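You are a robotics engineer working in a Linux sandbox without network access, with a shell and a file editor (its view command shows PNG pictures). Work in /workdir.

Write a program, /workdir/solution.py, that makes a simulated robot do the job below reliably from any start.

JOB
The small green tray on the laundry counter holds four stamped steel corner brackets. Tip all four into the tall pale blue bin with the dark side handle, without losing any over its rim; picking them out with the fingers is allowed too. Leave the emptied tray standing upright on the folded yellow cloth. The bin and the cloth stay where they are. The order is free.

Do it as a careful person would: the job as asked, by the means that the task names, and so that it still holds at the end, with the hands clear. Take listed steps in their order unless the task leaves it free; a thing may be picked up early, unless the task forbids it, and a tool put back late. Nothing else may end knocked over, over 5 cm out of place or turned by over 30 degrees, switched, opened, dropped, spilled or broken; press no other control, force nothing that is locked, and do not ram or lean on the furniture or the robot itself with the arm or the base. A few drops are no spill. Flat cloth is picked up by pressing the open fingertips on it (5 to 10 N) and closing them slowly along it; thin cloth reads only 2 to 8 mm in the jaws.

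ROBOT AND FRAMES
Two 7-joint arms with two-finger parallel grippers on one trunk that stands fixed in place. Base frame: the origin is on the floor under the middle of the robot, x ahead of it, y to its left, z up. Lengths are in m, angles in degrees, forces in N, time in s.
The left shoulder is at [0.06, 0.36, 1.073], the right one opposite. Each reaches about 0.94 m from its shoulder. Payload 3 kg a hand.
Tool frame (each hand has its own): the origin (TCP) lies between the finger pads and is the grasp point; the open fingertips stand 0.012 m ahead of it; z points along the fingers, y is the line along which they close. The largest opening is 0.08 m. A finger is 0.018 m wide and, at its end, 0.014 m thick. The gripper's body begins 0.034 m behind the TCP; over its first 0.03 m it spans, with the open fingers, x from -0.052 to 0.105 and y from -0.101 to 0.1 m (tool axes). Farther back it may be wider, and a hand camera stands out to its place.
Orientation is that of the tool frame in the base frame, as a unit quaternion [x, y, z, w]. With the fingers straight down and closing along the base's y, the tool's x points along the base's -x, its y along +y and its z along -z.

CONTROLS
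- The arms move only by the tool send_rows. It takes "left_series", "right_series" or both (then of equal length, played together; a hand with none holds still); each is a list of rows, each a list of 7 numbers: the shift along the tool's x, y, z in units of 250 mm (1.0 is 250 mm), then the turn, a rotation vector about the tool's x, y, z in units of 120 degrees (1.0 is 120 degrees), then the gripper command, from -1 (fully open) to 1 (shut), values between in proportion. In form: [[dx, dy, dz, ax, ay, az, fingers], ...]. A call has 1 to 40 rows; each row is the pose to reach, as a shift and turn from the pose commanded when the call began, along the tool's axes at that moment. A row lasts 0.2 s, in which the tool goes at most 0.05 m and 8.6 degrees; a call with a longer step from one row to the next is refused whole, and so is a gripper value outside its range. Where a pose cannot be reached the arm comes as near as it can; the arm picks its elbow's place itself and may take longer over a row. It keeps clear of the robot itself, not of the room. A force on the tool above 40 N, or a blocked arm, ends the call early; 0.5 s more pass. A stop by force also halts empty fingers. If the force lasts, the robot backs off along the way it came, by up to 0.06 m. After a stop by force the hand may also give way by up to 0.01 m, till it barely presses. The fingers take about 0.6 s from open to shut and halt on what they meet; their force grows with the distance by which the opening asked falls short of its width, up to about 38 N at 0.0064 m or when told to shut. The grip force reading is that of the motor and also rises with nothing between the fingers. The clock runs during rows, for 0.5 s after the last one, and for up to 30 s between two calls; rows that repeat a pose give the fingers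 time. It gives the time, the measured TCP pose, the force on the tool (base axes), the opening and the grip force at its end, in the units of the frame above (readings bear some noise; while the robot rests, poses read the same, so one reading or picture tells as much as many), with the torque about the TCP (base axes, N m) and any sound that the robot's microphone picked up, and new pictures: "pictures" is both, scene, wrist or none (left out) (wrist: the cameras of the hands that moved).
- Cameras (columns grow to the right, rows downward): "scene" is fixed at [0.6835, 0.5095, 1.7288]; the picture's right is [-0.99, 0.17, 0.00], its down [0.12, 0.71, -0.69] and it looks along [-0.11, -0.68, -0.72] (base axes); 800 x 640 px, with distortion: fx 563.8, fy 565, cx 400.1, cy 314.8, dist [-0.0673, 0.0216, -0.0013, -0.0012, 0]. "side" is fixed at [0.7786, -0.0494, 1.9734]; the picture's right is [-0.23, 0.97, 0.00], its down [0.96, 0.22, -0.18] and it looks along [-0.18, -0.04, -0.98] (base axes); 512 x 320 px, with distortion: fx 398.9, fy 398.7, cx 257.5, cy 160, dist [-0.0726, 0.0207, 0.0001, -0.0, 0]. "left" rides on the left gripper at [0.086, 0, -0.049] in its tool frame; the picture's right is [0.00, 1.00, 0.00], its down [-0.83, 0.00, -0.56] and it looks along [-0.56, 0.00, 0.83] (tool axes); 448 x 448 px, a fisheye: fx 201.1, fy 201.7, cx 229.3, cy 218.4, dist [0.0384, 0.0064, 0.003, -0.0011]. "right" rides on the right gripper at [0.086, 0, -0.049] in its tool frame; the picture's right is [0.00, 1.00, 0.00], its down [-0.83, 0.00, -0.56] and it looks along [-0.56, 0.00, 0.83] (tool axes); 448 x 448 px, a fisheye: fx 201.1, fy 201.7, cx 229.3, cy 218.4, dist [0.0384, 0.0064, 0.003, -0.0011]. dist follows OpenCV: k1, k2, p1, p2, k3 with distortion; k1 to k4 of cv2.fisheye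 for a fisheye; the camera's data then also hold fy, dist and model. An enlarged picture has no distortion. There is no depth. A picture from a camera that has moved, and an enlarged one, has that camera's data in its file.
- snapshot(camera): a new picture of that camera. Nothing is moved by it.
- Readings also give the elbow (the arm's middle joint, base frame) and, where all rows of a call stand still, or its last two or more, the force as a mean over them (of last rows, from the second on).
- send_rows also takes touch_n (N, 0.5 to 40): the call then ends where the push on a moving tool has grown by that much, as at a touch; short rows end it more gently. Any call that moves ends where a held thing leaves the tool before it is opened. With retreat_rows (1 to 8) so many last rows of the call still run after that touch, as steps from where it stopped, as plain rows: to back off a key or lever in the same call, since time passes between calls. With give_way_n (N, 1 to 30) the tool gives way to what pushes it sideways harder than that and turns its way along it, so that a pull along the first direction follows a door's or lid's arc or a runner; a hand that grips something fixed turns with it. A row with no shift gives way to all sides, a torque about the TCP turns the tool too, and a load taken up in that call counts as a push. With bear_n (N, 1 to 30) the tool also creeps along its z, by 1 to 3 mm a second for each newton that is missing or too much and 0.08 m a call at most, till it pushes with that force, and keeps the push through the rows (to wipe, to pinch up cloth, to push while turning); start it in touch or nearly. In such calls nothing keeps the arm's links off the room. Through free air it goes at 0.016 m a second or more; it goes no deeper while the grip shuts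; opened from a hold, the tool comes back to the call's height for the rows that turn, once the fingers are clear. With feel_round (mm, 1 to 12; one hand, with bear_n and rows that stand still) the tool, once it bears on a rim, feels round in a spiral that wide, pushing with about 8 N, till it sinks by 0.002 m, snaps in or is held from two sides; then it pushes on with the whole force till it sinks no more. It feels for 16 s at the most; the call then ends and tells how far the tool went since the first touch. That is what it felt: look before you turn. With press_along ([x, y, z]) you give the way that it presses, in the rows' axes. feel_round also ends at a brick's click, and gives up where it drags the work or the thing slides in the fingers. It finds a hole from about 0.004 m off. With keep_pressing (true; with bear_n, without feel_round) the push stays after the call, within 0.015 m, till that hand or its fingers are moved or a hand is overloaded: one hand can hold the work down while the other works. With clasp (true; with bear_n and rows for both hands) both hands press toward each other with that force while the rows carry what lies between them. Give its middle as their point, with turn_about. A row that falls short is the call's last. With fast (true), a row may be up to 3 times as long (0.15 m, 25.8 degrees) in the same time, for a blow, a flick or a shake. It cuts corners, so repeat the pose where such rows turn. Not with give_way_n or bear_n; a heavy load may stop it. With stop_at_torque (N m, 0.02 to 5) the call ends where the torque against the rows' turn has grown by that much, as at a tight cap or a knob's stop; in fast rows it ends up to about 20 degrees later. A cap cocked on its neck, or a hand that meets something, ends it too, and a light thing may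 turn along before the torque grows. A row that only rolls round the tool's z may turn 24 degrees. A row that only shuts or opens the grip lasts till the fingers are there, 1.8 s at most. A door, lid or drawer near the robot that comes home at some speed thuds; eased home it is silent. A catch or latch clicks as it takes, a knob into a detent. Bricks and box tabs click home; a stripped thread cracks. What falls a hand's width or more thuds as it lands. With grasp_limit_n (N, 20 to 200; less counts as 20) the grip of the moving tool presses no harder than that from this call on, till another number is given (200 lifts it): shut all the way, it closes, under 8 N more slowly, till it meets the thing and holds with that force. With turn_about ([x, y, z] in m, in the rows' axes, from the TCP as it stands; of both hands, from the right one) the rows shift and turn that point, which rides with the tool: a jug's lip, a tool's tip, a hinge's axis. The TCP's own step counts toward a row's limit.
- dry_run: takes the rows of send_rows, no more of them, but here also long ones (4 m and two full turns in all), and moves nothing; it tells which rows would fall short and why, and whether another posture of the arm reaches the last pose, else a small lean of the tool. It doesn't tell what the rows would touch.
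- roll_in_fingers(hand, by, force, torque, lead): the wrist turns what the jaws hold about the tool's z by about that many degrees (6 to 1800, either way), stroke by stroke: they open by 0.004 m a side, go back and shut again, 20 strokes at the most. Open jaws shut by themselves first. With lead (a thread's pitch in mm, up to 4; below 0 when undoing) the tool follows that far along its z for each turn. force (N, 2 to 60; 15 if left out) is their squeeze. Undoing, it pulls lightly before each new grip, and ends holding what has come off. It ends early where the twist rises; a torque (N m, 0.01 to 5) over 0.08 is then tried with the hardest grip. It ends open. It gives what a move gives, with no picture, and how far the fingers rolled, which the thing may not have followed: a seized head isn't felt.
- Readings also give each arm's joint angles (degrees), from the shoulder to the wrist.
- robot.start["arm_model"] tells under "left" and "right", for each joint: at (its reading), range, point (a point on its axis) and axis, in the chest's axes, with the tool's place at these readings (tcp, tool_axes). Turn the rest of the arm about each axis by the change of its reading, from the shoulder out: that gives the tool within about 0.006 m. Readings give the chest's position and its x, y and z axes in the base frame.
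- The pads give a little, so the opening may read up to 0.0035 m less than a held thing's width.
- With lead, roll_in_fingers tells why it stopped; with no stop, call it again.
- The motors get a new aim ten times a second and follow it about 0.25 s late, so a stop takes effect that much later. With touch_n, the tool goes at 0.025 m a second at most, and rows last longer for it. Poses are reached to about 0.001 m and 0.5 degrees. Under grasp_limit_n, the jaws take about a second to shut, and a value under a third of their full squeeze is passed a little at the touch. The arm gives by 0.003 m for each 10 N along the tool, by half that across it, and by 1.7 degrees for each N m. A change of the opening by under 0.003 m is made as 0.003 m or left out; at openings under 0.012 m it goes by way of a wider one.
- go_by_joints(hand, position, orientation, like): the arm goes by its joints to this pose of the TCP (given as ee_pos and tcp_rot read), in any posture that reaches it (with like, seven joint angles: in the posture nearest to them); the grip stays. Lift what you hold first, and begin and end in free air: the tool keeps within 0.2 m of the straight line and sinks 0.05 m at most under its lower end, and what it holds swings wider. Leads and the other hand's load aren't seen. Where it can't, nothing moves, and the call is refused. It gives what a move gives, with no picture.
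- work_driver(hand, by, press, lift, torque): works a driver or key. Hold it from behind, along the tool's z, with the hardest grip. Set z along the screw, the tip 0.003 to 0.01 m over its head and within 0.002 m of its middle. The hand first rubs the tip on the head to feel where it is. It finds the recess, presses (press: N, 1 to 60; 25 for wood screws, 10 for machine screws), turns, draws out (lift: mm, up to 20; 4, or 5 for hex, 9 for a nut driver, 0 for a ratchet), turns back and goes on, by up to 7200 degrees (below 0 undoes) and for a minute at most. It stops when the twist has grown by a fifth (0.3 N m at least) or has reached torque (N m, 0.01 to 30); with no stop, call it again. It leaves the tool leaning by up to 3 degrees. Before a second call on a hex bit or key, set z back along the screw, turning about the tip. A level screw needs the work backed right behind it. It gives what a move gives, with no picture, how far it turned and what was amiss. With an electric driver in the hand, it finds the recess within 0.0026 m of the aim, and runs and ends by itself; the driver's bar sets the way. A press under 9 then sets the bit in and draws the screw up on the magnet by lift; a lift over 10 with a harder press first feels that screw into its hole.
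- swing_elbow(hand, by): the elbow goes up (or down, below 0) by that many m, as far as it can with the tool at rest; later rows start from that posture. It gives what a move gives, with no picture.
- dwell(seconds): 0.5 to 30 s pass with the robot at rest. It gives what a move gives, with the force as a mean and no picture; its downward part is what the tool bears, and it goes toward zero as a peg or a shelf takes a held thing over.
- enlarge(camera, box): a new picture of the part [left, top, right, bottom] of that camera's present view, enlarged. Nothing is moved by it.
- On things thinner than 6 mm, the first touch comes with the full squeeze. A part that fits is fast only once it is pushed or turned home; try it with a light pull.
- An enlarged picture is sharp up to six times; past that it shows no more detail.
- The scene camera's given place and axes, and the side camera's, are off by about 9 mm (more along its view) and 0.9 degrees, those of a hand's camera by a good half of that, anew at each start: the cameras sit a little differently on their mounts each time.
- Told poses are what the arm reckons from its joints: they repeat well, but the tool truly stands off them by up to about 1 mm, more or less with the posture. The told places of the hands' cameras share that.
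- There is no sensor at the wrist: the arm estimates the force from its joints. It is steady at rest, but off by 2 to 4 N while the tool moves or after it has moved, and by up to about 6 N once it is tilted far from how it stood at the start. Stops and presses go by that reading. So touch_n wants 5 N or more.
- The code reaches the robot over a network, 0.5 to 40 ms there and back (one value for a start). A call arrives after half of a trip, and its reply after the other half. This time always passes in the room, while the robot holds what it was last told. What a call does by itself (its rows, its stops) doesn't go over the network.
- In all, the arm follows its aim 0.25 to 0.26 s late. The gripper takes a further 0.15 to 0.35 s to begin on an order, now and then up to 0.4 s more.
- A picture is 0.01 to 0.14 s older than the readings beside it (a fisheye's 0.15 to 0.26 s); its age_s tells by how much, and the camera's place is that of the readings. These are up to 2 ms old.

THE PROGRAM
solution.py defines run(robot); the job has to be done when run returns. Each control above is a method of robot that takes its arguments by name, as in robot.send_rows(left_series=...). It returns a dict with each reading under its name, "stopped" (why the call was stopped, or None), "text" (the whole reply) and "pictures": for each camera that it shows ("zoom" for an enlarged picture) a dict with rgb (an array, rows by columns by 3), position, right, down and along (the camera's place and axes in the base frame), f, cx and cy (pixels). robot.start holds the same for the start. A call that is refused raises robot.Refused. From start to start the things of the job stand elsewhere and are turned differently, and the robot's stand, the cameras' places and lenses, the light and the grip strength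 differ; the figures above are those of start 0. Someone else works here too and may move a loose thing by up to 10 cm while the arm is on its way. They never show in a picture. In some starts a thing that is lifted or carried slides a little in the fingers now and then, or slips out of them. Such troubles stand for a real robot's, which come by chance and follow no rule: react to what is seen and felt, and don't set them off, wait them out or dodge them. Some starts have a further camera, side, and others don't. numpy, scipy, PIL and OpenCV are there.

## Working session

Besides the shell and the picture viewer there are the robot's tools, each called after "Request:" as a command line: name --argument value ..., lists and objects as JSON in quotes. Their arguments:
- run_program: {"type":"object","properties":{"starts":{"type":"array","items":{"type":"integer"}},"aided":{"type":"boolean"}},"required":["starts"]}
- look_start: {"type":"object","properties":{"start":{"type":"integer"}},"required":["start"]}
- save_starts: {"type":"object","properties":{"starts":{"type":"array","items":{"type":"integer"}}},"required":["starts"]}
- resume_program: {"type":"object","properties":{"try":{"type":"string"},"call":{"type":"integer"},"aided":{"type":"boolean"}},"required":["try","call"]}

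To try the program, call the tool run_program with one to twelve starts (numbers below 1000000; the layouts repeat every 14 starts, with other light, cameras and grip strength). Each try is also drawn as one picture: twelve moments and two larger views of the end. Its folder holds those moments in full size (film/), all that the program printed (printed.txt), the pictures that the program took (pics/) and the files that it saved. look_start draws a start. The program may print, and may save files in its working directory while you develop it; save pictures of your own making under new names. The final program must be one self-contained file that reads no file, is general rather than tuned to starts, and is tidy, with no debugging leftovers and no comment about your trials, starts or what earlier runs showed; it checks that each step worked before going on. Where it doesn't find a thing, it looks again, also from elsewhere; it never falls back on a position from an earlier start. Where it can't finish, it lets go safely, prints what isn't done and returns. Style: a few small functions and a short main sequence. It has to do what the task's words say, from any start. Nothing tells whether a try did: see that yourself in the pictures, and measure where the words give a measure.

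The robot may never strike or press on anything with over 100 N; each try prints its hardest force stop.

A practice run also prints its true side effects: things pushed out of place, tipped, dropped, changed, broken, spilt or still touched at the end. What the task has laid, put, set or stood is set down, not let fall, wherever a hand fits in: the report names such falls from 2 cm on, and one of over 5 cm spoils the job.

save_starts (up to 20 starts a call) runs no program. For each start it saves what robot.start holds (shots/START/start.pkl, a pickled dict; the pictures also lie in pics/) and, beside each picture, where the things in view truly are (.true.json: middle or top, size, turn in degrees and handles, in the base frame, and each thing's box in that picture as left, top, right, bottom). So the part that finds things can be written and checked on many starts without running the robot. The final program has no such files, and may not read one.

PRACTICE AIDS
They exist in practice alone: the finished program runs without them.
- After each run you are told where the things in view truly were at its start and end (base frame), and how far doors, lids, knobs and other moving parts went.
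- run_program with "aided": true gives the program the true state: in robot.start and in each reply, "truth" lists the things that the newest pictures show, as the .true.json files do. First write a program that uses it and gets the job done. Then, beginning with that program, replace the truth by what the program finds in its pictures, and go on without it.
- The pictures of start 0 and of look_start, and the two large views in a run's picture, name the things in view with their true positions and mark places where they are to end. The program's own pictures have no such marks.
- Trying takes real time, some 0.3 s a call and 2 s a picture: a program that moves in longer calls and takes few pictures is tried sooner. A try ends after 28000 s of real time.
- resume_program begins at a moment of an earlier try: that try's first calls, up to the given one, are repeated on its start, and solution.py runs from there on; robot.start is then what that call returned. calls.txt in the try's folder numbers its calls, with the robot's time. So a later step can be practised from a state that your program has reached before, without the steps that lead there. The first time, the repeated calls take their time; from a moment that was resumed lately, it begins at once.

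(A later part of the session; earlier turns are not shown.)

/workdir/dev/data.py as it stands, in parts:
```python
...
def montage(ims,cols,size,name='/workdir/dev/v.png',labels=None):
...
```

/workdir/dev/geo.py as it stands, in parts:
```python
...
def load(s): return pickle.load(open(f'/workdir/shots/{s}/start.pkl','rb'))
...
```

```bash
cd /workdir; ls; ls dev runs; cat solution.py; cat dev/vis.py dev/mot.py
```

```text
dev
pics
runs
shots
solution.py
start0
dev:
__pycache__
brk.py
collect.py
data.py
geo.py
m_scene0.png
m_scene1.png
mot.py
mount.pkl
mv.py
summary.py
t1.py
t2.py
t3.py
t4.py
v.png
vis.py

runs:
002_start6
003_start10
004_start0
004_start1
005_start10
005_start11
005_start12
005_start13
005_start2
005_start3
005_start4
005_start5
005_start6
005_start7
005_start8
005_start9
006_start14
006_start17
006_start19
006_start20
006_start21
006_start22
import sys; sys.path.insert(0,'/workdir/dev')
from collect import run
import cv2
import numpy as np
from scipy.optimize import least_squares
from scipy.spatial import ConvexHull
from scipy.spatial.transform import Rotation

COUNTER = 0.92
TRAY = dict(colour="green", size=(0.12, 0.11, 0.025), corner=0.0075, taper=0.003)
BIN = dict(colour="blue", size=(0.17, 0.15, 0.15), corner=0.012, taper=0.003)

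def view_of(picture, mount=np.zeros(6)):
    axes = np.array([picture["right"], picture["down"], picture["along"]], float)
    return remount(dict(picture, axes=axes), mount)

def remount(view, mount):
    return dict(view, position=view["position"] + mount[:3] @ view["axes"],
                axes=Rotation.from_rotvec(mount[3:]).as_matrix() @ view["axes"])

def project(view, points):
    x, y, z = np.moveaxis((points - view["position"]) @ view["axes"].T, -1, 0)
    if view.get("model") == "fisheye":
        radius = np.hypot(x, y) + 1e-9
        angle = np.arctan2(radius, z)
        scale = angle * np.polyval([*view["dist"][::-1], 1], angle ** 2) / radius
    else:
        scale = 1 / np.maximum(z, 1e-3)
    return np.stack([view["f"] * x * scale + view["cx"], view.get("fy", view["f"]) * y * scale + view["cy"]], -1)

def sample(image, view, points):
    pixels = project(view, points).astype(np.float32)
    return cv2.remap(image, pixels, None, cv2.INTER_LINEAR)

def colour_mask(rgb, colour):
    r, g, b = np.moveaxis(cv2.GaussianBlur(rgb.astype(np.float32), (0, 0), 1.0) + 2, -1, 0)
    mask = {"green": (g > 1.1 * r) & (g > 1.2 * b),
            "blue": (b > 1.02 * r) & (g > 1.06 * r) & (g < 1.2 * b),
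            "yellow": (b < 0.4 * g) & (g > 0.62 * r) & (g < r) & (r > 70)}[colour]
    return cv2.medianBlur((mask & (g > 14)).astype(np.uint8), 3)

def outline(shape, grow=0.0):
    half, corner = np.array(shape["size"][:2]) / 2 - shape["corner"], shape["corner"] + grow
    angles = np.radians(np.add.outer([0, 90, 180, 270], [1, 30, 60, 89]).ravel())
    ring = np.c_[np.cos(angles), np.sin(angles)]
    return np.sign(ring) * half + corner * ring

def place(pose, points):
    return Rotation.from_rotvec([pose[4], pose[5], 0]).apply(Rotation.from_rotvec([0, 0, pose[3]]).apply(points)) + pose[:3]

def solid(shape, grow=0.0):
    return np.vstack([np.insert(outline(shape, grow - shape["taper"]), 2, 0, axis=1),
                      np.insert(outline(shape, grow), 2, shape["size"][2], axis=1)])

def patch_of(view, colour):
    """The outline of the largest patch of this colour, in pixels."""
    contours = cv2.findContours(colour_mask(view["rgb"], colour), cv2.RETR_EXTERNAL, cv2.CHAIN_APPROX_NONE)[0]
    patches = [c[:, 0] for c in contours if cv2.contourArea(c) > 200]
    return max(patches, key=cv2.contourArea, default=np.zeros((0, 2), np.int32))

def silhouette(view, colour):
    """Points on the convex part of that outline."""
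    points = patch_of(view, colour).astype(float)
    if len(points):
        inside = np.all((points > 2) & (points < np.array(view["rgb"].shape[1::-1]) - 3), axis=1)
        points = points[inside & (beyond(points, points) > -2)]
    return points[::max(1, len(points) // 120)]

def beyond(points, corners):
    sides = ConvexHull(corners).equations
    return (points @ sides[:, :2].T + sides[:, 2]).max(axis=1)

def misfit(views, edges, model, pose):
    """How far, in mm, each silhouette point lies off the outline of the posed model."""
    corners = place(pose, model)
    return np.concatenate([(beyond(e, project(v, corners)) + 0.5) * 1000 * np.linalg.norm(v["position"] - pose[:3]) / v["f"]
                           for v, e in zip(views, edges)])
import itertools
from vis import *

SHOULDER = {"left": np.array([0.06, 0.36, 1.073]), "right": np.array([0.06, -0.36, 1.073])}
DOWN = np.diag([-1.0, 1.0, -1.0])
UP = np.array([0, 0, 1.0, 0, 0, 0])


def unit(vectors):
    return vectors / (np.linalg.norm(vectors, axis=-1, keepdims=True) + 1e-12)


def heading(degrees):
    return np.array([np.cos(np.radians(degrees)), np.sin(np.radians(degrees)), 0.0])


def tool_axes(poses):
    """A hand pose is (x, y, z, yaw, lean along x, lean along y); the result's columns are the tool's axes."""
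    yaw, lean_x, lean_y = np.moveaxis(np.radians(poses[..., 3:]), -1, 0)
    lean = Rotation.from_rotvec(np.stack([lean_y, -lean_x, 0 * yaw], -1))
    return (lean * Rotation.from_rotvec(np.stack([0 * yaw, 0 * yaw, yaw], -1))).as_matrix() @ DOWN


def wrist_turn(side, poses):
    """About what the last joint reads at these poses."""
    out = poses[..., :2] - SHOULDER[side][:2] - 0.0036 * poses[..., 4:]
    return (np.degrees(np.arctan2(out[..., 1], out[..., 0])) - poses[..., 3]) * (1 if side == "right" else -1)


def hand_pose(side, position, axes):
    """The hand pose with these tool axes, its yaw counted within the wrist's range."""
    along = axes[:, 2]
    pose = np.r_[position, 0, unit(along[:2]) * np.degrees(np.arccos(np.clip(-along[2], -1, 1)))]
    turn = tool_axes(pose).T @ axes
    pose[3] = np.degrees(np.arctan2(turn[0, 1], turn[0, 0]))
    return min((pose + [0, 0, 0, k, 0, 0] for k in (-360, 0, 360)), key=lambda p: abs(wrist_turn(side, p) + 45))


def wrist_centre(side, poses):
    along = tool_axes(poses)[..., 2]
    flange = poses[..., :3] - 0.207 * along
    back = SHOULDER[side] - flange
    return flange + 0.088 * unit(back - np.sum(back * along, -1, keepdims=True) * along)


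def reachable(side, poses):
    stretch = np.linalg.norm(wrist_centre(side, poses) - SHOULDER[side], axis=-1)
    return bool(np.all((stretch < 0.71) & (stretch > 0.35) & (abs(wrist_turn(side, poses) + 45) < 150)))


def balls(low, high, radius):
    """Rows (x, y, z, radius) of balls that fill a box."""
    steps = [np.linspace(a + radius, b - radius, int(np.ceil((b - a - 2 * radius) / (1.3 * radius))) + 1)
             for a, b in zip(low, high)]
    return np.array([(*centre, radius) for centre in itertools.product(*steps)])


FINGER = np.vstack([balls((-0.009, 0, -0.009), (0.009, 0.014, 0.012), 0.003),
                    balls((-0.01, 0.002, -0.022), (0.01, 0.02, -0.008), 0.004),
                    balls((-0.011, 0.004, -0.036), (0.011, 0.026, -0.02), 0.005)])
PALM = np.vstack([balls((-0.03, -0.102, -0.058), (0.03, 0.102, -0.034), 0.012),
                  balls((-0.033, -0.103, -0.16), (0.033, 0.103, -0.05), 0.02),
                  balls((-0.053, -0.02, -0.09), (-0.03, 0.02, -0.034), 0.01),
                  balls((0.03, -0.01, -0.095), (0.07, 0.01, -0.05), 0.01),
                  balls((0.066, -0.02, -0.075), (0.106, 0.02, -0.034), 0.01),
                  balls((-0.049, -0.049, -0.31), (0.049, 0.049, -0.09), 0.049)])


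def hand_shape(opening, load=np.zeros((0, 4))):
    finger = FINGER + [0, opening / 2, 0, 0]
    return np.vstack([PALM, finger, finger * [1, -1, 1, 1], load])


def block(centre, size, axes=np.eye(3), margin=0.0):
    return np.asarray(centre, float), np.asarray(size) / 2, axes, margin


def clearance(side, poses, shape, blocks):
    """For each pose, the least gap between hand, wrist or forearm and the blocks, less their margins."""
    poses = np.atleast_2d(poses)
    wrist = wrist_centre(side, poses)
    back = unit(SHOULDER[side] - wrist)
    across = unit(np.cross(back, UP[:3]))
    forearm = [wrist + k * unit(back + 0.15 * UP[:3]) + s * across for k in (0, 0.08, 0.16) for s in (-0.06, 0, 0.06)]
    centres = np.hstack([shape[:, :3] @ tool_axes(poses).transpose(0, 2, 1) + poses[:, None, :3], np.stack(forearm, 1)])
    radii = np.r_[shape[:, 3], np.full(len(forearm), 0.055)]
    gaps = np.full(len(poses), np.inf)
    for centre, half, axes, margin in blocks:
        out = np.abs((centres - centre) @ axes) - half
        distance = np.linalg.norm(np.maximum(out, 0), axis=-1) + np.minimum(out.max(-1), 0)
        gaps = np.minimum(gaps, (distance - radii).min(1) - margin)
    return gaps


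def spread(poses, step):
    """Poses along the straight legs between these, at most `step` and 7 degrees apart, without the first."""
    legs = []
    for a, b in zip(poses, poses[1:]):
        change = b - a
        count = max(np.linalg.norm(change[:3]) / step, (abs(change[3]) + np.linalg.norm(change[4:])) / 7)
        legs.append(np.linspace(a, b, int(count) + 2)[1:])
    return np.vstack(legs)


def find_route(side, start, goal, shape, blocks):
    """The way points of the shortest of a few simple ways from start to goal that is in reach and clear."""
    least = min(0, clearance(side, start, shape, blocks)[0]) - 1e-3

    def clear(a, b):
        leg = spread([a, b], 0.015)
        return reachable(side, leg[1:]) and clearance(side, leg, shape, blocks).min() >= least

    def exits(pose):
        raised = (np.r_[pose[0] - back, pose[1] + aside, max(pose[2], COUNTER + height), pose[3:]]
                  for height in (0.21, 0.25) for aside in (0, 0.06, -0.06) for back in (0, 0.05, 0.1, 0.16))
        return [[]] + [[p] for p in itertools.islice((p for p in raised if clear(pose, p)), 5)]

    if clear(start, goal):
        return [goal]
    ways = [np.array([start, *a, *b, goal]) for a, b in itertools.product(exits(start), exits(goal))]
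    ways.sort(key=lambda way: np.linalg.norm(np.diff(way[:, :3], axis=0), axis=1).sum())
    return next((list(way[1:]) for way in ways if all(map(clear, way, way[1:]))), None)


class Arm:
    """One arm: its pose, its moves and its camera."""

    def __init__(self, robot, side):
        self.robot, self.side, self.reading = robot, side, robot.start
        self.opening, self.mount = self.read("gripper_width"), np.zeros(6)
        camera = view_of(robot.start["pictures"][side])
        position, axes = self.frame()
        self.lens = dict(camera, position=(camera["position"] - position) @ axes, axes=camera["axes"] @ axes)

    def read(self, name):
        return self.reading[f"{self.side}_{name}"]

    def frame(self):
        return np.array(self.read("ee_pos")), Rotation.from_quat(self.read("tcp_rot")).as_matrix()

    def pose(self):
        return hand_pose(self.side, *self.frame())

    def move(self, poses, opening=None, step=0.025, rest=0, **options):
        """Go through the poses; False if the robot stopped on the way."""
        self.opening = self.opening if opening is None else opening
        path = spread([self.pose(), *poses, *[poses[-1]] * rest], step)
        for part in np.array_split(path, len(path) // 25 + 1):
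            position, axes = self.frame()
            turns = Rotation.from_matrix(axes.T @ tool_axes(part)).as_rotvec(degrees=True)
            grip = np.full(len(part), np.clip(1 - self.opening / 0.04, -1, 1))
            rows = np.c_[(part[:, :3] - position) @ axes / 0.25, turns / 120, grip]
            self.reading = self.robot.send_rows(**{f"{self.side}_series": rows.tolist()}, **options)
            if self.reading["stopped"]:
                return False
        return np.linalg.norm(self.frame()[0] - path[-1, :3]) < 0.006

    def wide_view(self):
        return view_of(self.robot.snapshot(camera=self.side)["pictures"][self.side], self.mount)

    def close_view(self, target, radius):
        position, axes = self.frame()
        ring = np.array([target + radius * heading(a) + [0, 0, z] for a in range(0, 360, 30) for z in (-0.01, 0.025)])
        pixels = project(self.lens, (ring - position) @ axes)
        half = np.clip(np.ptp(pixels, axis=0).max() / 2, 38, 150)
        middle = np.clip((pixels.min(0) + pixels.max(0)) / 2, half, np.array(self.lens["rgb"].shape[1::-1]) - half)
        box = [int(v) for v in (*(middle - half), *(middle + half))]
        return view_of(self.robot.enlarge(camera=self.side, box=box)["pictures"]["zoom"], self.mount)


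def view_poses(arm, target, turn, slant):
    """Hand poses that look down on the target from one side, the best first."""
    out = target - SHOULDER[arm.side]
    bearing = np.degrees(np.arctan2(out[1], out[0])) / 2
    for extra, height, lean, share in sorted(itertools.product((0, 8, 16, 24), (0.24, 0.28), (0, 12, 24), (1, 0.6)),
                                             key=lambda o: o[0] + 200 * o[1] + o[2] / 3 - 20 * o[3]):
        yaw = bearing + share * turn
        if lean - 30 <= slant + extra - 34 <= lean + 2:
            pose = np.r_[0, 0, 0, yaw, lean * heading(yaw)[:2]]
            eye = target + height * (UP[:3] - np.tan(np.radians(slant + extra)) * heading(yaw))
            pose[:3] = eye - tool_axes(pose) @ arm.lens["position"]
            yield pose


def fixtures(edge):
    return [block((edge + 1, 0, COUNTER - 0.5), (2, 3, 1)),
            block((edge + 0.84, 0, COUNTER + 0.735), (1, 3, 1), margin=0.015),
            block((edge + 0.91, 0, COUNTER), (1, 3, 1), margin=0.01)]


def bin_blocks(pose):
    axes = Rotation.from_rotvec([0, 0, pose[3]]).as_matrix()
    return [block(pose[:3] + [0, 0, 0.075], BIN["size"], axes, 0.012),
            block(pose[:3] + [0, 0, 0.085], (0.016, 0.25, 0.1), axes, 0.012)]
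```

```bash
cd /workdir/dev; cat brk.py; echo ------; cat collect.py; echo ------; cat t2.py; echo -----; cat t3.py; echo ----; cat data.py
```

```text
from mot import *

LEG, WIDTH, SHEET = 0.039, 0.016, 0.002
SECTORS = 12


def bracket_wire():
    """Points along a bracket's edges and the axis that each runs along; legs along x and y, width along z."""
    rows = []
    for leg in (0, 1):
        for at, z in itertools.product(np.linspace(0.1, 0.9, 5) * LEG, (-WIDTH / 2, WIDTH / 2)):
            rows.append([at * (leg == 0), at * (leg == 1), z, leg])
    for (x, y), z in itertools.product(((0, 0), (LEG, 0), (0, LEG)), (-0.005, 0, 0.005)):
        rows.append([x, y, z, 2])
    rows = np.array(rows)
    return rows[:, :3], rows[:, 3].astype(int)


WIRE, WIRE_AXIS = bracket_wire()
WIRE_FACE = np.c_[WIRE[:, :2] == 0, np.zeros(len(WIRE))] * SHEET / 2
TIPS = np.array([(x, y, z) for x, y in ((0, 0), (LEG, 0), (0, LEG)) for z in (-WIDTH / 2, WIDTH / 2)])


def bracket_attitudes():
    """Turns of a bracket to try, and for each whether it can rest that way on a flat top."""
    resting = [(0, 1, 0), (0, 0, 1), (0, 0, -1), (-1, -1, 0)]
    count = np.arange(160) + 0.5
    spiral = np.c_[np.sqrt(1 - (1 - count / 80) ** 2)[:, None] * heading2(137.5 * count), 1 - count / 80]
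    ups = unit(np.array(resting[:2] + resting[3:] + [u for u in spiral if u[1] >= u[0]], float))
    yaws = Rotation.from_euler("z", np.arange(0, 360, 9)[:, None], degrees=True)
    turns = np.vstack([(yaws * Rotation.align_vectors([0, 0, 1], up)[0]).as_matrix() for up in ups])
    return turns, np.arange(len(turns)) < 3 * len(yaws)


def heading2(degrees):
    return np.c_[np.cos(np.radians(degrees)), np.sin(np.radians(degrees))]


ATTITUDES, RESTING = bracket_attitudes()


def gradient(channels):
    """The colour gradient as a complex number whose angle is twice its direction."""
    gx, gy = (cv2.Sobel(channels, -1, *order, scale=1 / 8) for order in ((1, 0), (0, 1)))
    return ((gx + 1j * gy) ** 2).sum(-1)


def edge_pixels(view, tray, per_mm):
    """Strength, 0 to 1, and direction of a picture's edges; those of the tray, the cloth and the bin count little."""
    tone = cv2.GaussianBlur(np.log(view["rgb"].astype(np.float32) + 16), (0, 0), 1.3)
    double = gradient(tone)
    strength, across = np.sqrt(np.abs(double)), np.angle(double) / 2
    rows, columns = np.indices(strength.shape)
    beside = [cv2.remap(strength, np.float32(columns + s * np.cos(across)), np.float32(rows + s * np.sin(across)),
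                        cv2.INTER_LINEAR) for s in (1, -1)]
    strength = (strength >= np.maximum(*beside)) * np.tanh(np.maximum(strength - 2 * np.median(strength), 0) / 0.025)
    hue_change = np.sqrt(np.abs(gradient(tone - tone.mean(-1, keepdims=True))))
    weight = np.ones_like(strength)
    for colour in ("green", "yellow", "blue"):
        inner = cv2.erode(colour_mask(view["rgb"], colour), np.ones((3, 3))) > 0
        weight[inner] = np.clip(hue_change[inner] / HUE - 0.3, LOW, 1)
        border = patch_of(view, colour)
        if len(border) and colour != "green":
            cv2.polylines(weight, [cv2.convexHull(border)], True, LOW, int(4 * per_mm))
    outer, inner = (cv2.convexHull(np.int32(project(view, place(tray, points)))) for points in
                    (solid(TRAY, 0.002), solid(TRAY, -0.004)[16:]))
    walls = cv2.fillPoly(np.zeros(weight.shape, np.uint8), [outer, inner], 1) > 0
    weight[walls] = np.minimum(weight[walls], WALL)
    return strength * weight, across + np.pi / 2

HUE,LOW,WALL,FINE=0.02,0.25,0.15,0.55

def edge_maps(edges, blur):
    """For each sector of directions, how near to an edge in that direction each pixel lies."""
    strength, direction = edges
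    maps = [cv2.GaussianBlur(np.float32(strength * np.cos(direction - k * np.pi / SECTORS) ** 24), (0, 0), blur)
            for k in range(SECTORS)]
    return np.minimum(np.array(maps) * blur * 2.5, 1)


def sector(view, points, directions):
    step = project(view, points + 0.001 * directions) - project(view, points)
    return np.round(np.arctan2(step[..., 1], step[..., 0]) * SECTORS / np.pi).astype(int) % SECTORS


def agreement(evidence):
    return np.mean(np.sqrt(evidence + 0.01), axis=0) ** 2


def wire_score(views, maps, corners, turns):
    """How well brackets at these poses lie on the pictures' edges, 0 to 1; either face of the sheet may show."""
    axes = turns.transpose(0, 2, 1)
    points = corners[:, None] + np.array([WIRE + WIRE_FACE, WIRE - WIRE_FACE])[:, None] @ axes
    evidence = []
    for view, stack in zip(views, maps):
        u, v = np.moveaxis(np.clip(np.round(project(view, points)).astype(int), 0, np.array(stack.shape[:0:-1]) - 1), -1, 0)
        faces = stack[sector(view, corners[:, None], axes)[:, WIRE_AXIS], v, u]
        evidence.append(0.75 * faces.max(0) + 0.25 * faces.min(0))
    return agreement(np.array(evidence)).mean(-1)


def bracket_guesses(views, maps, centre, reach, floors, cell=0.002):
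    """Try every attitude at every place round the centre, with the lowest point on one of the floors."""
    pad, span = int(0.042 / cell), int(reach / cell)
    axis = np.arange(-span - pad, span + pad + 1) * cell
    heights = np.arange(min(floors), max(floors) + 0.06, cell)
    z, y, x = np.meshgrid(heights, centre[1] + axis, centre[0] + axis, indexing="ij")
    voxels = np.stack([x, y, z], -1).reshape(-1, len(axis), 3)
    volumes = [np.array([sample(m, view, voxels).reshape(x.shape) for m in stack]) for view, stack in zip(views, maps)]
    sectors = np.stack([sector(view, centre, ATTITUDES.transpose(0, 2, 1)) for view in views], -1)
    merged = {key: agreement(np.array([volume[k] for volume, k in zip(volumes, key)]))
              for key in set(map(tuple, sectors.reshape(-1, len(views))))}
    size, found = 2 * span + 1, []
    for floor, (turn, keys, resting) in itertools.product(floors, zip(ATTITUDES, sectors, RESTING)):
        lift = floor + 0.001 - (TIPS @ turn[2]).min()
        cells = np.round((WIRE @ turn.T + [0, 0, lift - heights[0]]) / cell).astype(int) + [pad, pad, 0]
        layers = [merged[tuple(key)] for key in keys]
        total = sum(layers[a][k, j:j + size, i:i + size] for (i, j, k), a in zip(cells.tolist(), WIRE_AXIS)) / len(WIRE)
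        for _ in range(4 if resting else 1):
            j, i = np.unravel_index(total.argmax(), total.shape)
            found.append((total[j, i] + 0.05 * resting, np.r_[centre[:2] + axis[[i + pad, j + pad]], lift], turn))
            total[max(j - 5, 0):j + 6, max(i - 5, 0):i + 6] = 0
    return sorted(found, key=lambda f: -f[0])


def settle(views, maps, corner, turn, scatter=1.0):
    """Nudge a bracket's pose until it lies best on the edges."""
    steps = np.random.default_rng(0).normal(size=(12, 100, 6)) * scatter * np.repeat([0.001, 0.05], 3)
    steps[:, 0] = 0
    for k, step in enumerate(steps):
        turns = Rotation.from_rotvec(step[:, 3:] * 0.85 ** k).as_matrix() @ turn
        corners = corner + step[:, :3] * 0.85 ** k + (turn - turns) @ WIRE.mean(0)
        scores = wire_score(views, maps, corners, turns)
        corner, turn = corners[scores.argmax()], turns[scores.argmax()]
    return scores.max(), corner, turn


def find_brackets(views, tray, centre, reach, floors, most, least=0.0):
    per_mm = [view["f"] / 1000 / np.linalg.norm(view["position"] - centre) for view in views]
    edges = [edge_pixels(view, tray, s) for view, s in zip(views, per_mm)]
    found = []
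    guesses = bracket_guesses(views, [edge_maps(e, 1.2 * s) for e, s in zip(edges, per_mm)], centre, reach, floors)[:1500]
    corners, turns = (np.array([g[k] for g in guesses]) for k in (1, 2))
    resting = np.array([np.abs(t[2] @ np.array([[0,1,0],[0,0,1],[-.7071,-.7071,0]]).T).max() > 0.9999 for t in turns])
    while len(found) < most:
        coarse, fine = ([edge_maps(e, blur * s) for e, s in zip(edges, per_mm)] for blur in (1.0, FINE))
        order = np.argsort(-wire_score(views, coarse, corners, turns) - 0.05 * resting)[:40]
        score, corner, turn = max((settle(views, fine, corners[k], turns[k]) for k in order), key=lambda f: f[0])
        if score < least:
            break
        found.append((score, corner, turn))
        for view, (strength, _), scale in zip(views, edges, per_mm):
            pixels = np.round(project(view, corner + TIPS @ turn.T)).astype(np.int32)
            for plate in ([0, 1, 3, 2], [0, 1, 5, 4]):
                cv2.polylines(strength, [pixels[plate]], True, 0, int(3.5 * scale))
    return found
------
import sys,pickle
from mot import *
def get(tr,name,key='centre'): return [t for t in tr if t['name']==name and key in t]
class Rec:
    def __init__(s,robot): s.r=robot; s.start=robot.start; s.truth=robot.start['truth']; s.Refused=robot.Refused
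    def __getattr__(s,n):
        def f(**kw):
            o=getattr(s.r,n)(**kw)
            if o.get('pictures'): s.truth=o.get('truth')
            if o['stopped'] or 'out of reach' in o['text']: print('!',o.get('time_s'),o['stopped'],[l for l in o['text'].split('\n') if 'reach' in l])
            return o
        return f
def run(robot):
    sys.stdout=open('out.txt','w',buffering=1); log=[]
    try: job(Rec(robot),log)
    except Exception:
        import traceback; traceback.print_exc(file=sys.stdout)
    pickle.dump(log,open('log.pkl','wb'))
def job(robot,log):
    rng=np.random.default_rng(int(abs(robot.start['left_ee_pos'][0]*1e4)))
    R,L=Arm(robot,'right'),Arm(robot,'left')
    L.move([np.array([0.4,0.45,1.3,0,0,0])])
    t=get(robot.truth,'ready tray')[0]; b=get(robot.truth,'dehumidifier tank','top')[0]
    brs=get(robot.truth,'corner bracket')
    bp=np.r_[b['top'][:2],0.92,np.radians(b['yaw']),0,0]
    blocks=fixtures(0.49)+bin_blocks(bp)
    def go(poses,opening,**kw):
        for p in poses:
            sh=hand_shape(opening)
            if reachable('right',p) and clearance('right',p,sh,blocks)[0]>=0:
                way=find_route('right',R.pose(),p,sh,blocks)
                if way: R.move(way,opening,**kw); return p
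    def look(target,tag,rad=0.1):
        V=[]
        for turn,slant in ((-45,26),(0,6),(45,26)):
            p=go(view_poses(R,target,turn,slant),0.08,rest=1)
            print(tag,None if p is None else p.round(2),R.read('joint angles')[6],wrist_turn('right',R.pose()).round())
            if p is not None: V.append(R.close_view(target,rad))
        log.append(dict(tag=tag,views=V,truth=robot.truth,target=target))
    go([np.array([0.52,-0.12,1.28,0,10,0])],0.08,rest=1)
    log.append(dict(tag='survey',views=[R.wide_view()],truth=robot.truth))
    tray=np.array(t['centre'])
    look(tray,'tray')
    brs.sort(key=lambda t:np.linalg.norm(t['centre']-SHOULDER['right']))
    for k,br in enumerate(brs[:3]):
        now=[x for x in get(robot.truth,'corner bracket') if np.linalg.norm(np.subtract(x['centre'],br['centre']))<0.003]
        if not now: continue
        e=heading(br['yaw']); p=br['centre']-0.019*e; p[2]=0.959
        c=[]
        for q,l in itertools.product((90,270,0,180),(0,12,-12,22,-22)):
            x=heading(br['yaw']+q); g=np.r_[p,br['yaw']+q,l*x[:2]]; g=hand_pose('right',p,tool_axes(g))
            if reachable('right',np.array([g,g+0.04*UP])) and clearance('right',g,hand_shape(0.03),blocks)[0]>0: c.append((abs(l)+abs(g[3]-20)/10+(q%180==0)*10,g))
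        if not c: continue
        g=min(c,key=lambda a:a[0])[1]
        if go([g+0.04*UP],0.03,rest=1) is None: continue
        log.append(dict(tag='hover',views=[R.close_view(p-[0,0,0.02],0.05)],truth=robot.truth,target=p))
        R.move([g],touch_n=8); R.move([g],0.0); print('grip',g.round(3),R.read('gripper_width'),R.read('finger_force'))
        R.move([g+0.04*UP])
        off=np.r_[rng.uniform(-.04,.04,2),0] if k!=1 else 0.1*heading(rng.uniform(0,90) if tray[0]<0.68 else rng.uniform(100,200))
        d=tray+off; d[2]=rng.uniform(1.01,1.06)
        go([np.r_[d-[s,0,0],g[3]+rng.uniform(-30,30),rng.uniform(0,20),rng.uniform(-15,15)] for s in (0,0,0.02,0.02,0.04,0.06)],0.0)
        R.move([R.pose()],0.05)
        look(tray if k!=1 else tray+off*0.8,'mess%d'%k,0.1)
    go([np.r_[min(bp[0],0.79)-0.05,bp[1],1.16,0,l,0] for l in (0,15,25)],0.0,rest=1)
    log.append(dict(tag='bin',views=[R.wide_view()],truth=robot.truth))
    look(np.array([0.69,0.1,0.935]),'cloth')
------
from vis import *; from data import *; import geo
np.set_printoptions(precision=1,suppress=True,linewidth=160)
RUNS=[f'006_start{s}' for s in (14,17,19,20,21,22)]
MOUNT={}
for r in RUNS:
    L=log(r); e=[e for e in L if e['tag']=='tray'][0]; sv=L[0]['views'][0]
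    t=[t for t in e['truth'] if t['name']=='ready tray'][0]
    pose=np.r_[t['centre'][:2],0.92,np.radians(t['yaw']),0,0]
    for V in (e['views'],e['views']+[sv]):
        Ed=[silhouette(v,'green') for v in V]; m=solid(TRAY)
        def res(x):
            mount=np.r_[x[3:6]/1000,np.radians(x[6:9])]
            return np.r_[misfit([remount(v,mount) for v in V],Ed,m,pose+np.r_[x[:2]/1000,0,np.radians(x[2]),0,0])/3,x[3:6]/5,x[6:9]/0.4]
        o=least_squares(res,np.zeros(9),loss='soft_l1',f_scale=0.25)
        mount=np.r_[o.x[3:6]/1000,np.radians(o.x[6:9])]; MOUNT[r]=mount
        # pads in the tool frame
        cam=remount(dict(sv,position=np.array([.086,0,-.049]),axes=np.array([[0,1,0],[-.829,0,-.559],[-.559,0,.829]])),mount)
        ys,zs=np.meshgrid(np.arange(-.065,.065,.0004),np.arange(-.02,.03,.0004))
        im=sample(sv['rgb'],cam,np.stack([0*ys+.009,ys,zs],-1))
        print(r[9:],'xy,yaw',o.x[:3],'mount',o.x[3:9],'med %.2f'%np.median(np.abs(o.fun*3)),[len(x) for x in Ed])
    for y in (-.04,.04): cv2.line(im,(int((y+.065)/.0004),0),(int((y+.065)/.0004),200),(255,0,0),1)
    cv2.line(im,(0,80),(400,80),(255,0,0),1)
    globals().setdefault('ims',[]).append(cv2.resize(im[::-1,:,::-1],None,fx=1.4,fy=1.4))
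cv2.imwrite('v.png',np.vstack([np.hstack(ims[:3]),np.hstack(ims[3:])]))
pickle.dump(MOUNT,open('mount.pkl','wb'))
-----
from brk import *; from data import *; import time,sys
np.set_printoptions(precision=1,suppress=True,linewidth=160)
MOUNT=pickle.load(open('mount.pkl','rb'))
ims=[];lab=[]
def draw(v,found):
    im=v['rgb'].copy()
    for (s,c,t),col in zip(found,((255,0,0),(255,255,0),(0,255,255),(255,0,255),(255,255,255))):
        px=np.round(project(v,c+TIPS@t.T)).astype(np.int32)
        for pl in ([0,1,3,2],[0,1,5,4]): cv2.polylines(im,[px[pl]],True,col,1,cv2.LINE_AA)
    return im
for r in MOUNT:
  t=[t for t in log(r)[1]['truth'] if t['name']=='ready tray'][0]; tray=np.r_[t['centre'][:2],.92,np.radians(t['yaw']),0,0]
  for e in log(r):
    if e['tag'] in('tray','mess0','mess1','mess2','cloth'):
        V=[remount(v,MOUNT[r]) for v in e['views']]; t0=time.time()
        F=find_brackets(V,tray,e['target'],0.08,[0.923],5)
        T=np.array([t['centre'] for t in e['truth'] if t['name']=='corner bracket']).reshape(-1,3)
        n=(np.abs(T-e['target'])[:,:2].max(1)<0.08).sum()
        print(r[9:],e['tag'],len(V),'n',n,' '.join('%.2f/%.0f'%(s,1000*np.linalg.norm(T-(c+t@[.019,.019,0]),axis=1).min(initial=1)) for s,c,t in F),'%.1fs'%(time.time()-t0),flush=True)
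        if e['tag'] in('mess2','mess1','mess0'): ims.append(draw(V[1],F[:n])[40:-40,40:-40]); lab.append(r[9:]+e['tag'])
montage(ims[:12],4,350,labels=lab)
----
import pickle,glob,cv2,numpy as np
def log(run): return pickle.load(open(f'/workdir/runs/{run}/log.pkl','rb'))
RUNS=['004_start0','004_start1']+[f'005_start{s}' for s in range(2,14)]
def montage(ims,cols,size,name='/workdir/dev/v.png',labels=None):
    out=[]
    for i,im in enumerate(ims):
        im=cv2.resize(im,(size,size),interpolation=cv2.INTER_AREA)
        im=np.ascontiguousarray(im[:,:,::-1]) if im.ndim==3 else cv2.cvtColor(im,cv2.COLOR_GRAY2BGR)
        if labels: cv2.putText(im,str(labels[i]),(3,14),0,0.45,(0,255,255),1)
        out.append(im)
    while len(out)%cols: out.append(out[0]*0)
    cv2.imwrite(name,np.vstack([np.hstack(out[i:i+cols]) for i in range(0,len(out),cols)]))
```

View /workdir/start0/pics/000_scene.png

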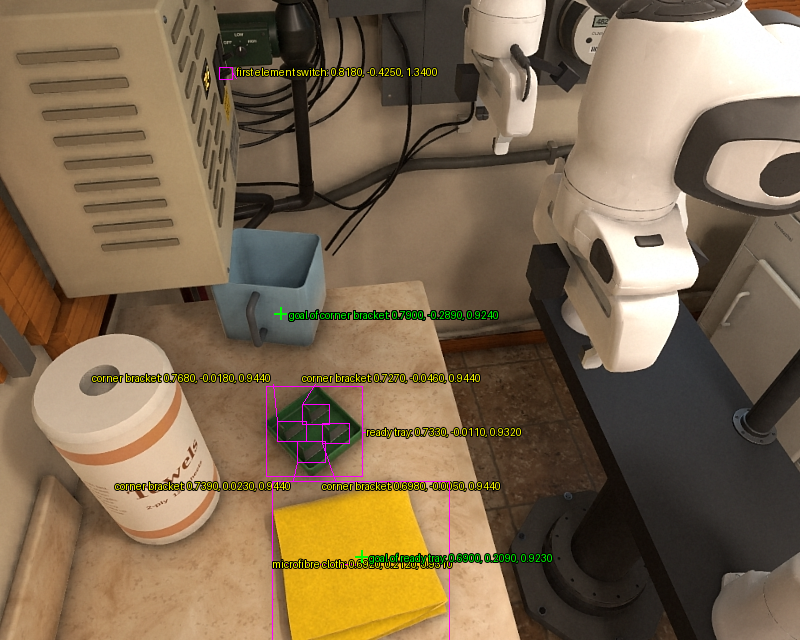

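```bash
cd /workdir/dev; cat > t5.py <<'E'
from vis import *; from data import *
ims=[];lab=[]
for s in range(14):
    st=pickle.load(open(f'/workdir/shots/{s}/start.pkl','rb'))
    print(s,list(st['pictures']),np.round(st['right_ee_pos'],2),np.round(st['left_ee_pos'],2))
    if s<6:
        for c in ('left','right'): ims.append(st['pictures'][c]['rgb']); lab.append(f'{s}{c}')
montage(ims,4,350,labels=lab)
E
python t5.py; cat ../start0/pics/000_right.json | head -50; ls ../shots/0/pics; cat ../shots/0/pics/*scene.true.json | head -c 3000
```

```text
0 ['scene', 'right', 'left', 'side'] [ 0.45 -0.19  1.35] [0.46 0.16 1.33]
1 ['scene', 'right', 'left', 'side'] [ 0.56 -0.33  1.34] [0.47 0.13 1.29]
2 ['scene', 'right', 'left', 'side'] [ 0.44 -0.21  1.39] [0.5  0.28 1.31]
3 ['scene', 'right', 'left', 'side'] [ 0.48 -0.31  1.3 ] [0.53 0.16 1.34]
4 ['scene', 'right', 'left', 'side'] [ 0.58 -0.36  1.31] [0.45 0.19 1.36]
5 ['scene', 'right', 'left', 'side'] [ 0.55 -0.29  1.33] [0.46 0.17 1.37]
6 ['scene', 'right', 'left', 'side'] [ 0.53 -0.19  1.36] [0.48 0.22 1.36]
7 ['scene', 'right', 'left', 'side'] [ 0.46 -0.39  1.38] [0.48 0.08 1.29]
8 ['scene', 'right', 'left', 'side'] [ 0.43 -0.22  1.39] [0.58 0.27 1.31]
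9 ['scene', 'right', 'left', 'side'] [ 0.53 -0.36  1.35] [0.48 0.09 1.31]
10 ['scene', 'right', 'left', 'side'] [ 0.51 -0.28  1.31] [0.45 0.18 1.34]
11 ['scene', 'right', 'left', 'side'] [ 0.52 -0.24  1.29] [0.46 0.16 1.32]
12 ['scene', 'right', 'left', 'side'] [ 0.46 -0.16  1.37] [0.45 0.18 1.38]
13 ['scene', 'right', 'left', 'side'] [ 0.48 -0.27  1.36] [0.46 0.14 1.31]
{"position": [0.3597, -0.1909, 1.3959], "right": [-0.0013, 1.0, -0.0014], "down": [0.829, 0.0018, 0.5592], "along": [0.5592, -0.0005, -0.829], "f": 201.1, "cx": 229.3, "cy": 218.4, "fy": 201.7, "dist": [0.0384, 0.0064, 0.003, -0.0011], "model": "fisheye", "age_s": 0.211}000_left.json
000_left.png
000_left.true.json
000_right.json
000_right.png
000_right.true.json
000_scene.json
000_scene.png
000_scene.true.json
000_side.json
000_side.png
000_side.true.json
{"time_s": 0.0, "things": [{"name": "corner bracket", "centre": [0.698, -0.005, 0.944], "size": [0.04, 0.016, 0.04], "yaw": -145.0, "tilt": 0, "foot_top_z": [0.924, 0.964], "box": [322, 423, 349, 443]}, {"name": "dehumidifier tank", "top": [0.79, -0.289, 0.924], "size": [0.164, 0.144], "yaw": 165.0}, {"name": "corner bracket", "centre": [0.727, -0.046, 0.944], "size": [0.04, 0.016, 0.04], "yaw": -145.0, "tilt": 0, "foot_top_z": [0.924, 0.964], "box": [302, 404, 329, 424]}, {"name": "corner bracket", "centre": [0.739, 0.023, 0.944], "size": [0.04, 0.016, 0.04], "yaw": -145.0, "tilt": 0, "foot_top_z": [0.924, 0.964], "box": [297, 441, 325, 462]}, {"name": "corner bracket", "centre": [0.768, -0.018, 0.944], "size": [0.04, 0.016, 0.04], "yaw": -145.0, "tilt": 0, "foot_top_z": [0.924, 0.964], "box": [277, 421, 306, 441]}, {"name": "ready tray", "centre": [0.733, -0.011, 0.932], "size": [0.12, 0.11, 0.025], "yaw": -55.0, "tilt": 0, "foot_top_z": [0.92, 0.945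], "box": [266, 386, 362, 476]}, {"name": "microfibre cloth", "centre": [0.692, 0.212, 0.931], "corners": [[0.606, 0.099, 0.923], [0.8, 0.123, 0.923], [0.776, 0.321, 0.923], [0.579, 0.29, 0.923]], "top_z": 0.947, "own_corners": [[0.776, 0.321, 0.923], [0.766, 0.325, 0.928], [0.764, 0.324, 0.934], [0.778, 0.302, 0.941]], "lies_open": 0.28, "box": [272, 481, 449, 651]}, {"name": "first element switch", "centre": [0.818, -0.425, 1.34], "handles": [[0.812, -0.425, 1.343]], "moves": "turns", "axis": [0.0, 1.0, 0.0], "pivot": [0.83, -0.425, 1.335], "now": 50.0, "shut_open": [0.0, 50.0], "box": [219, 67, 232, 79]}]}
```

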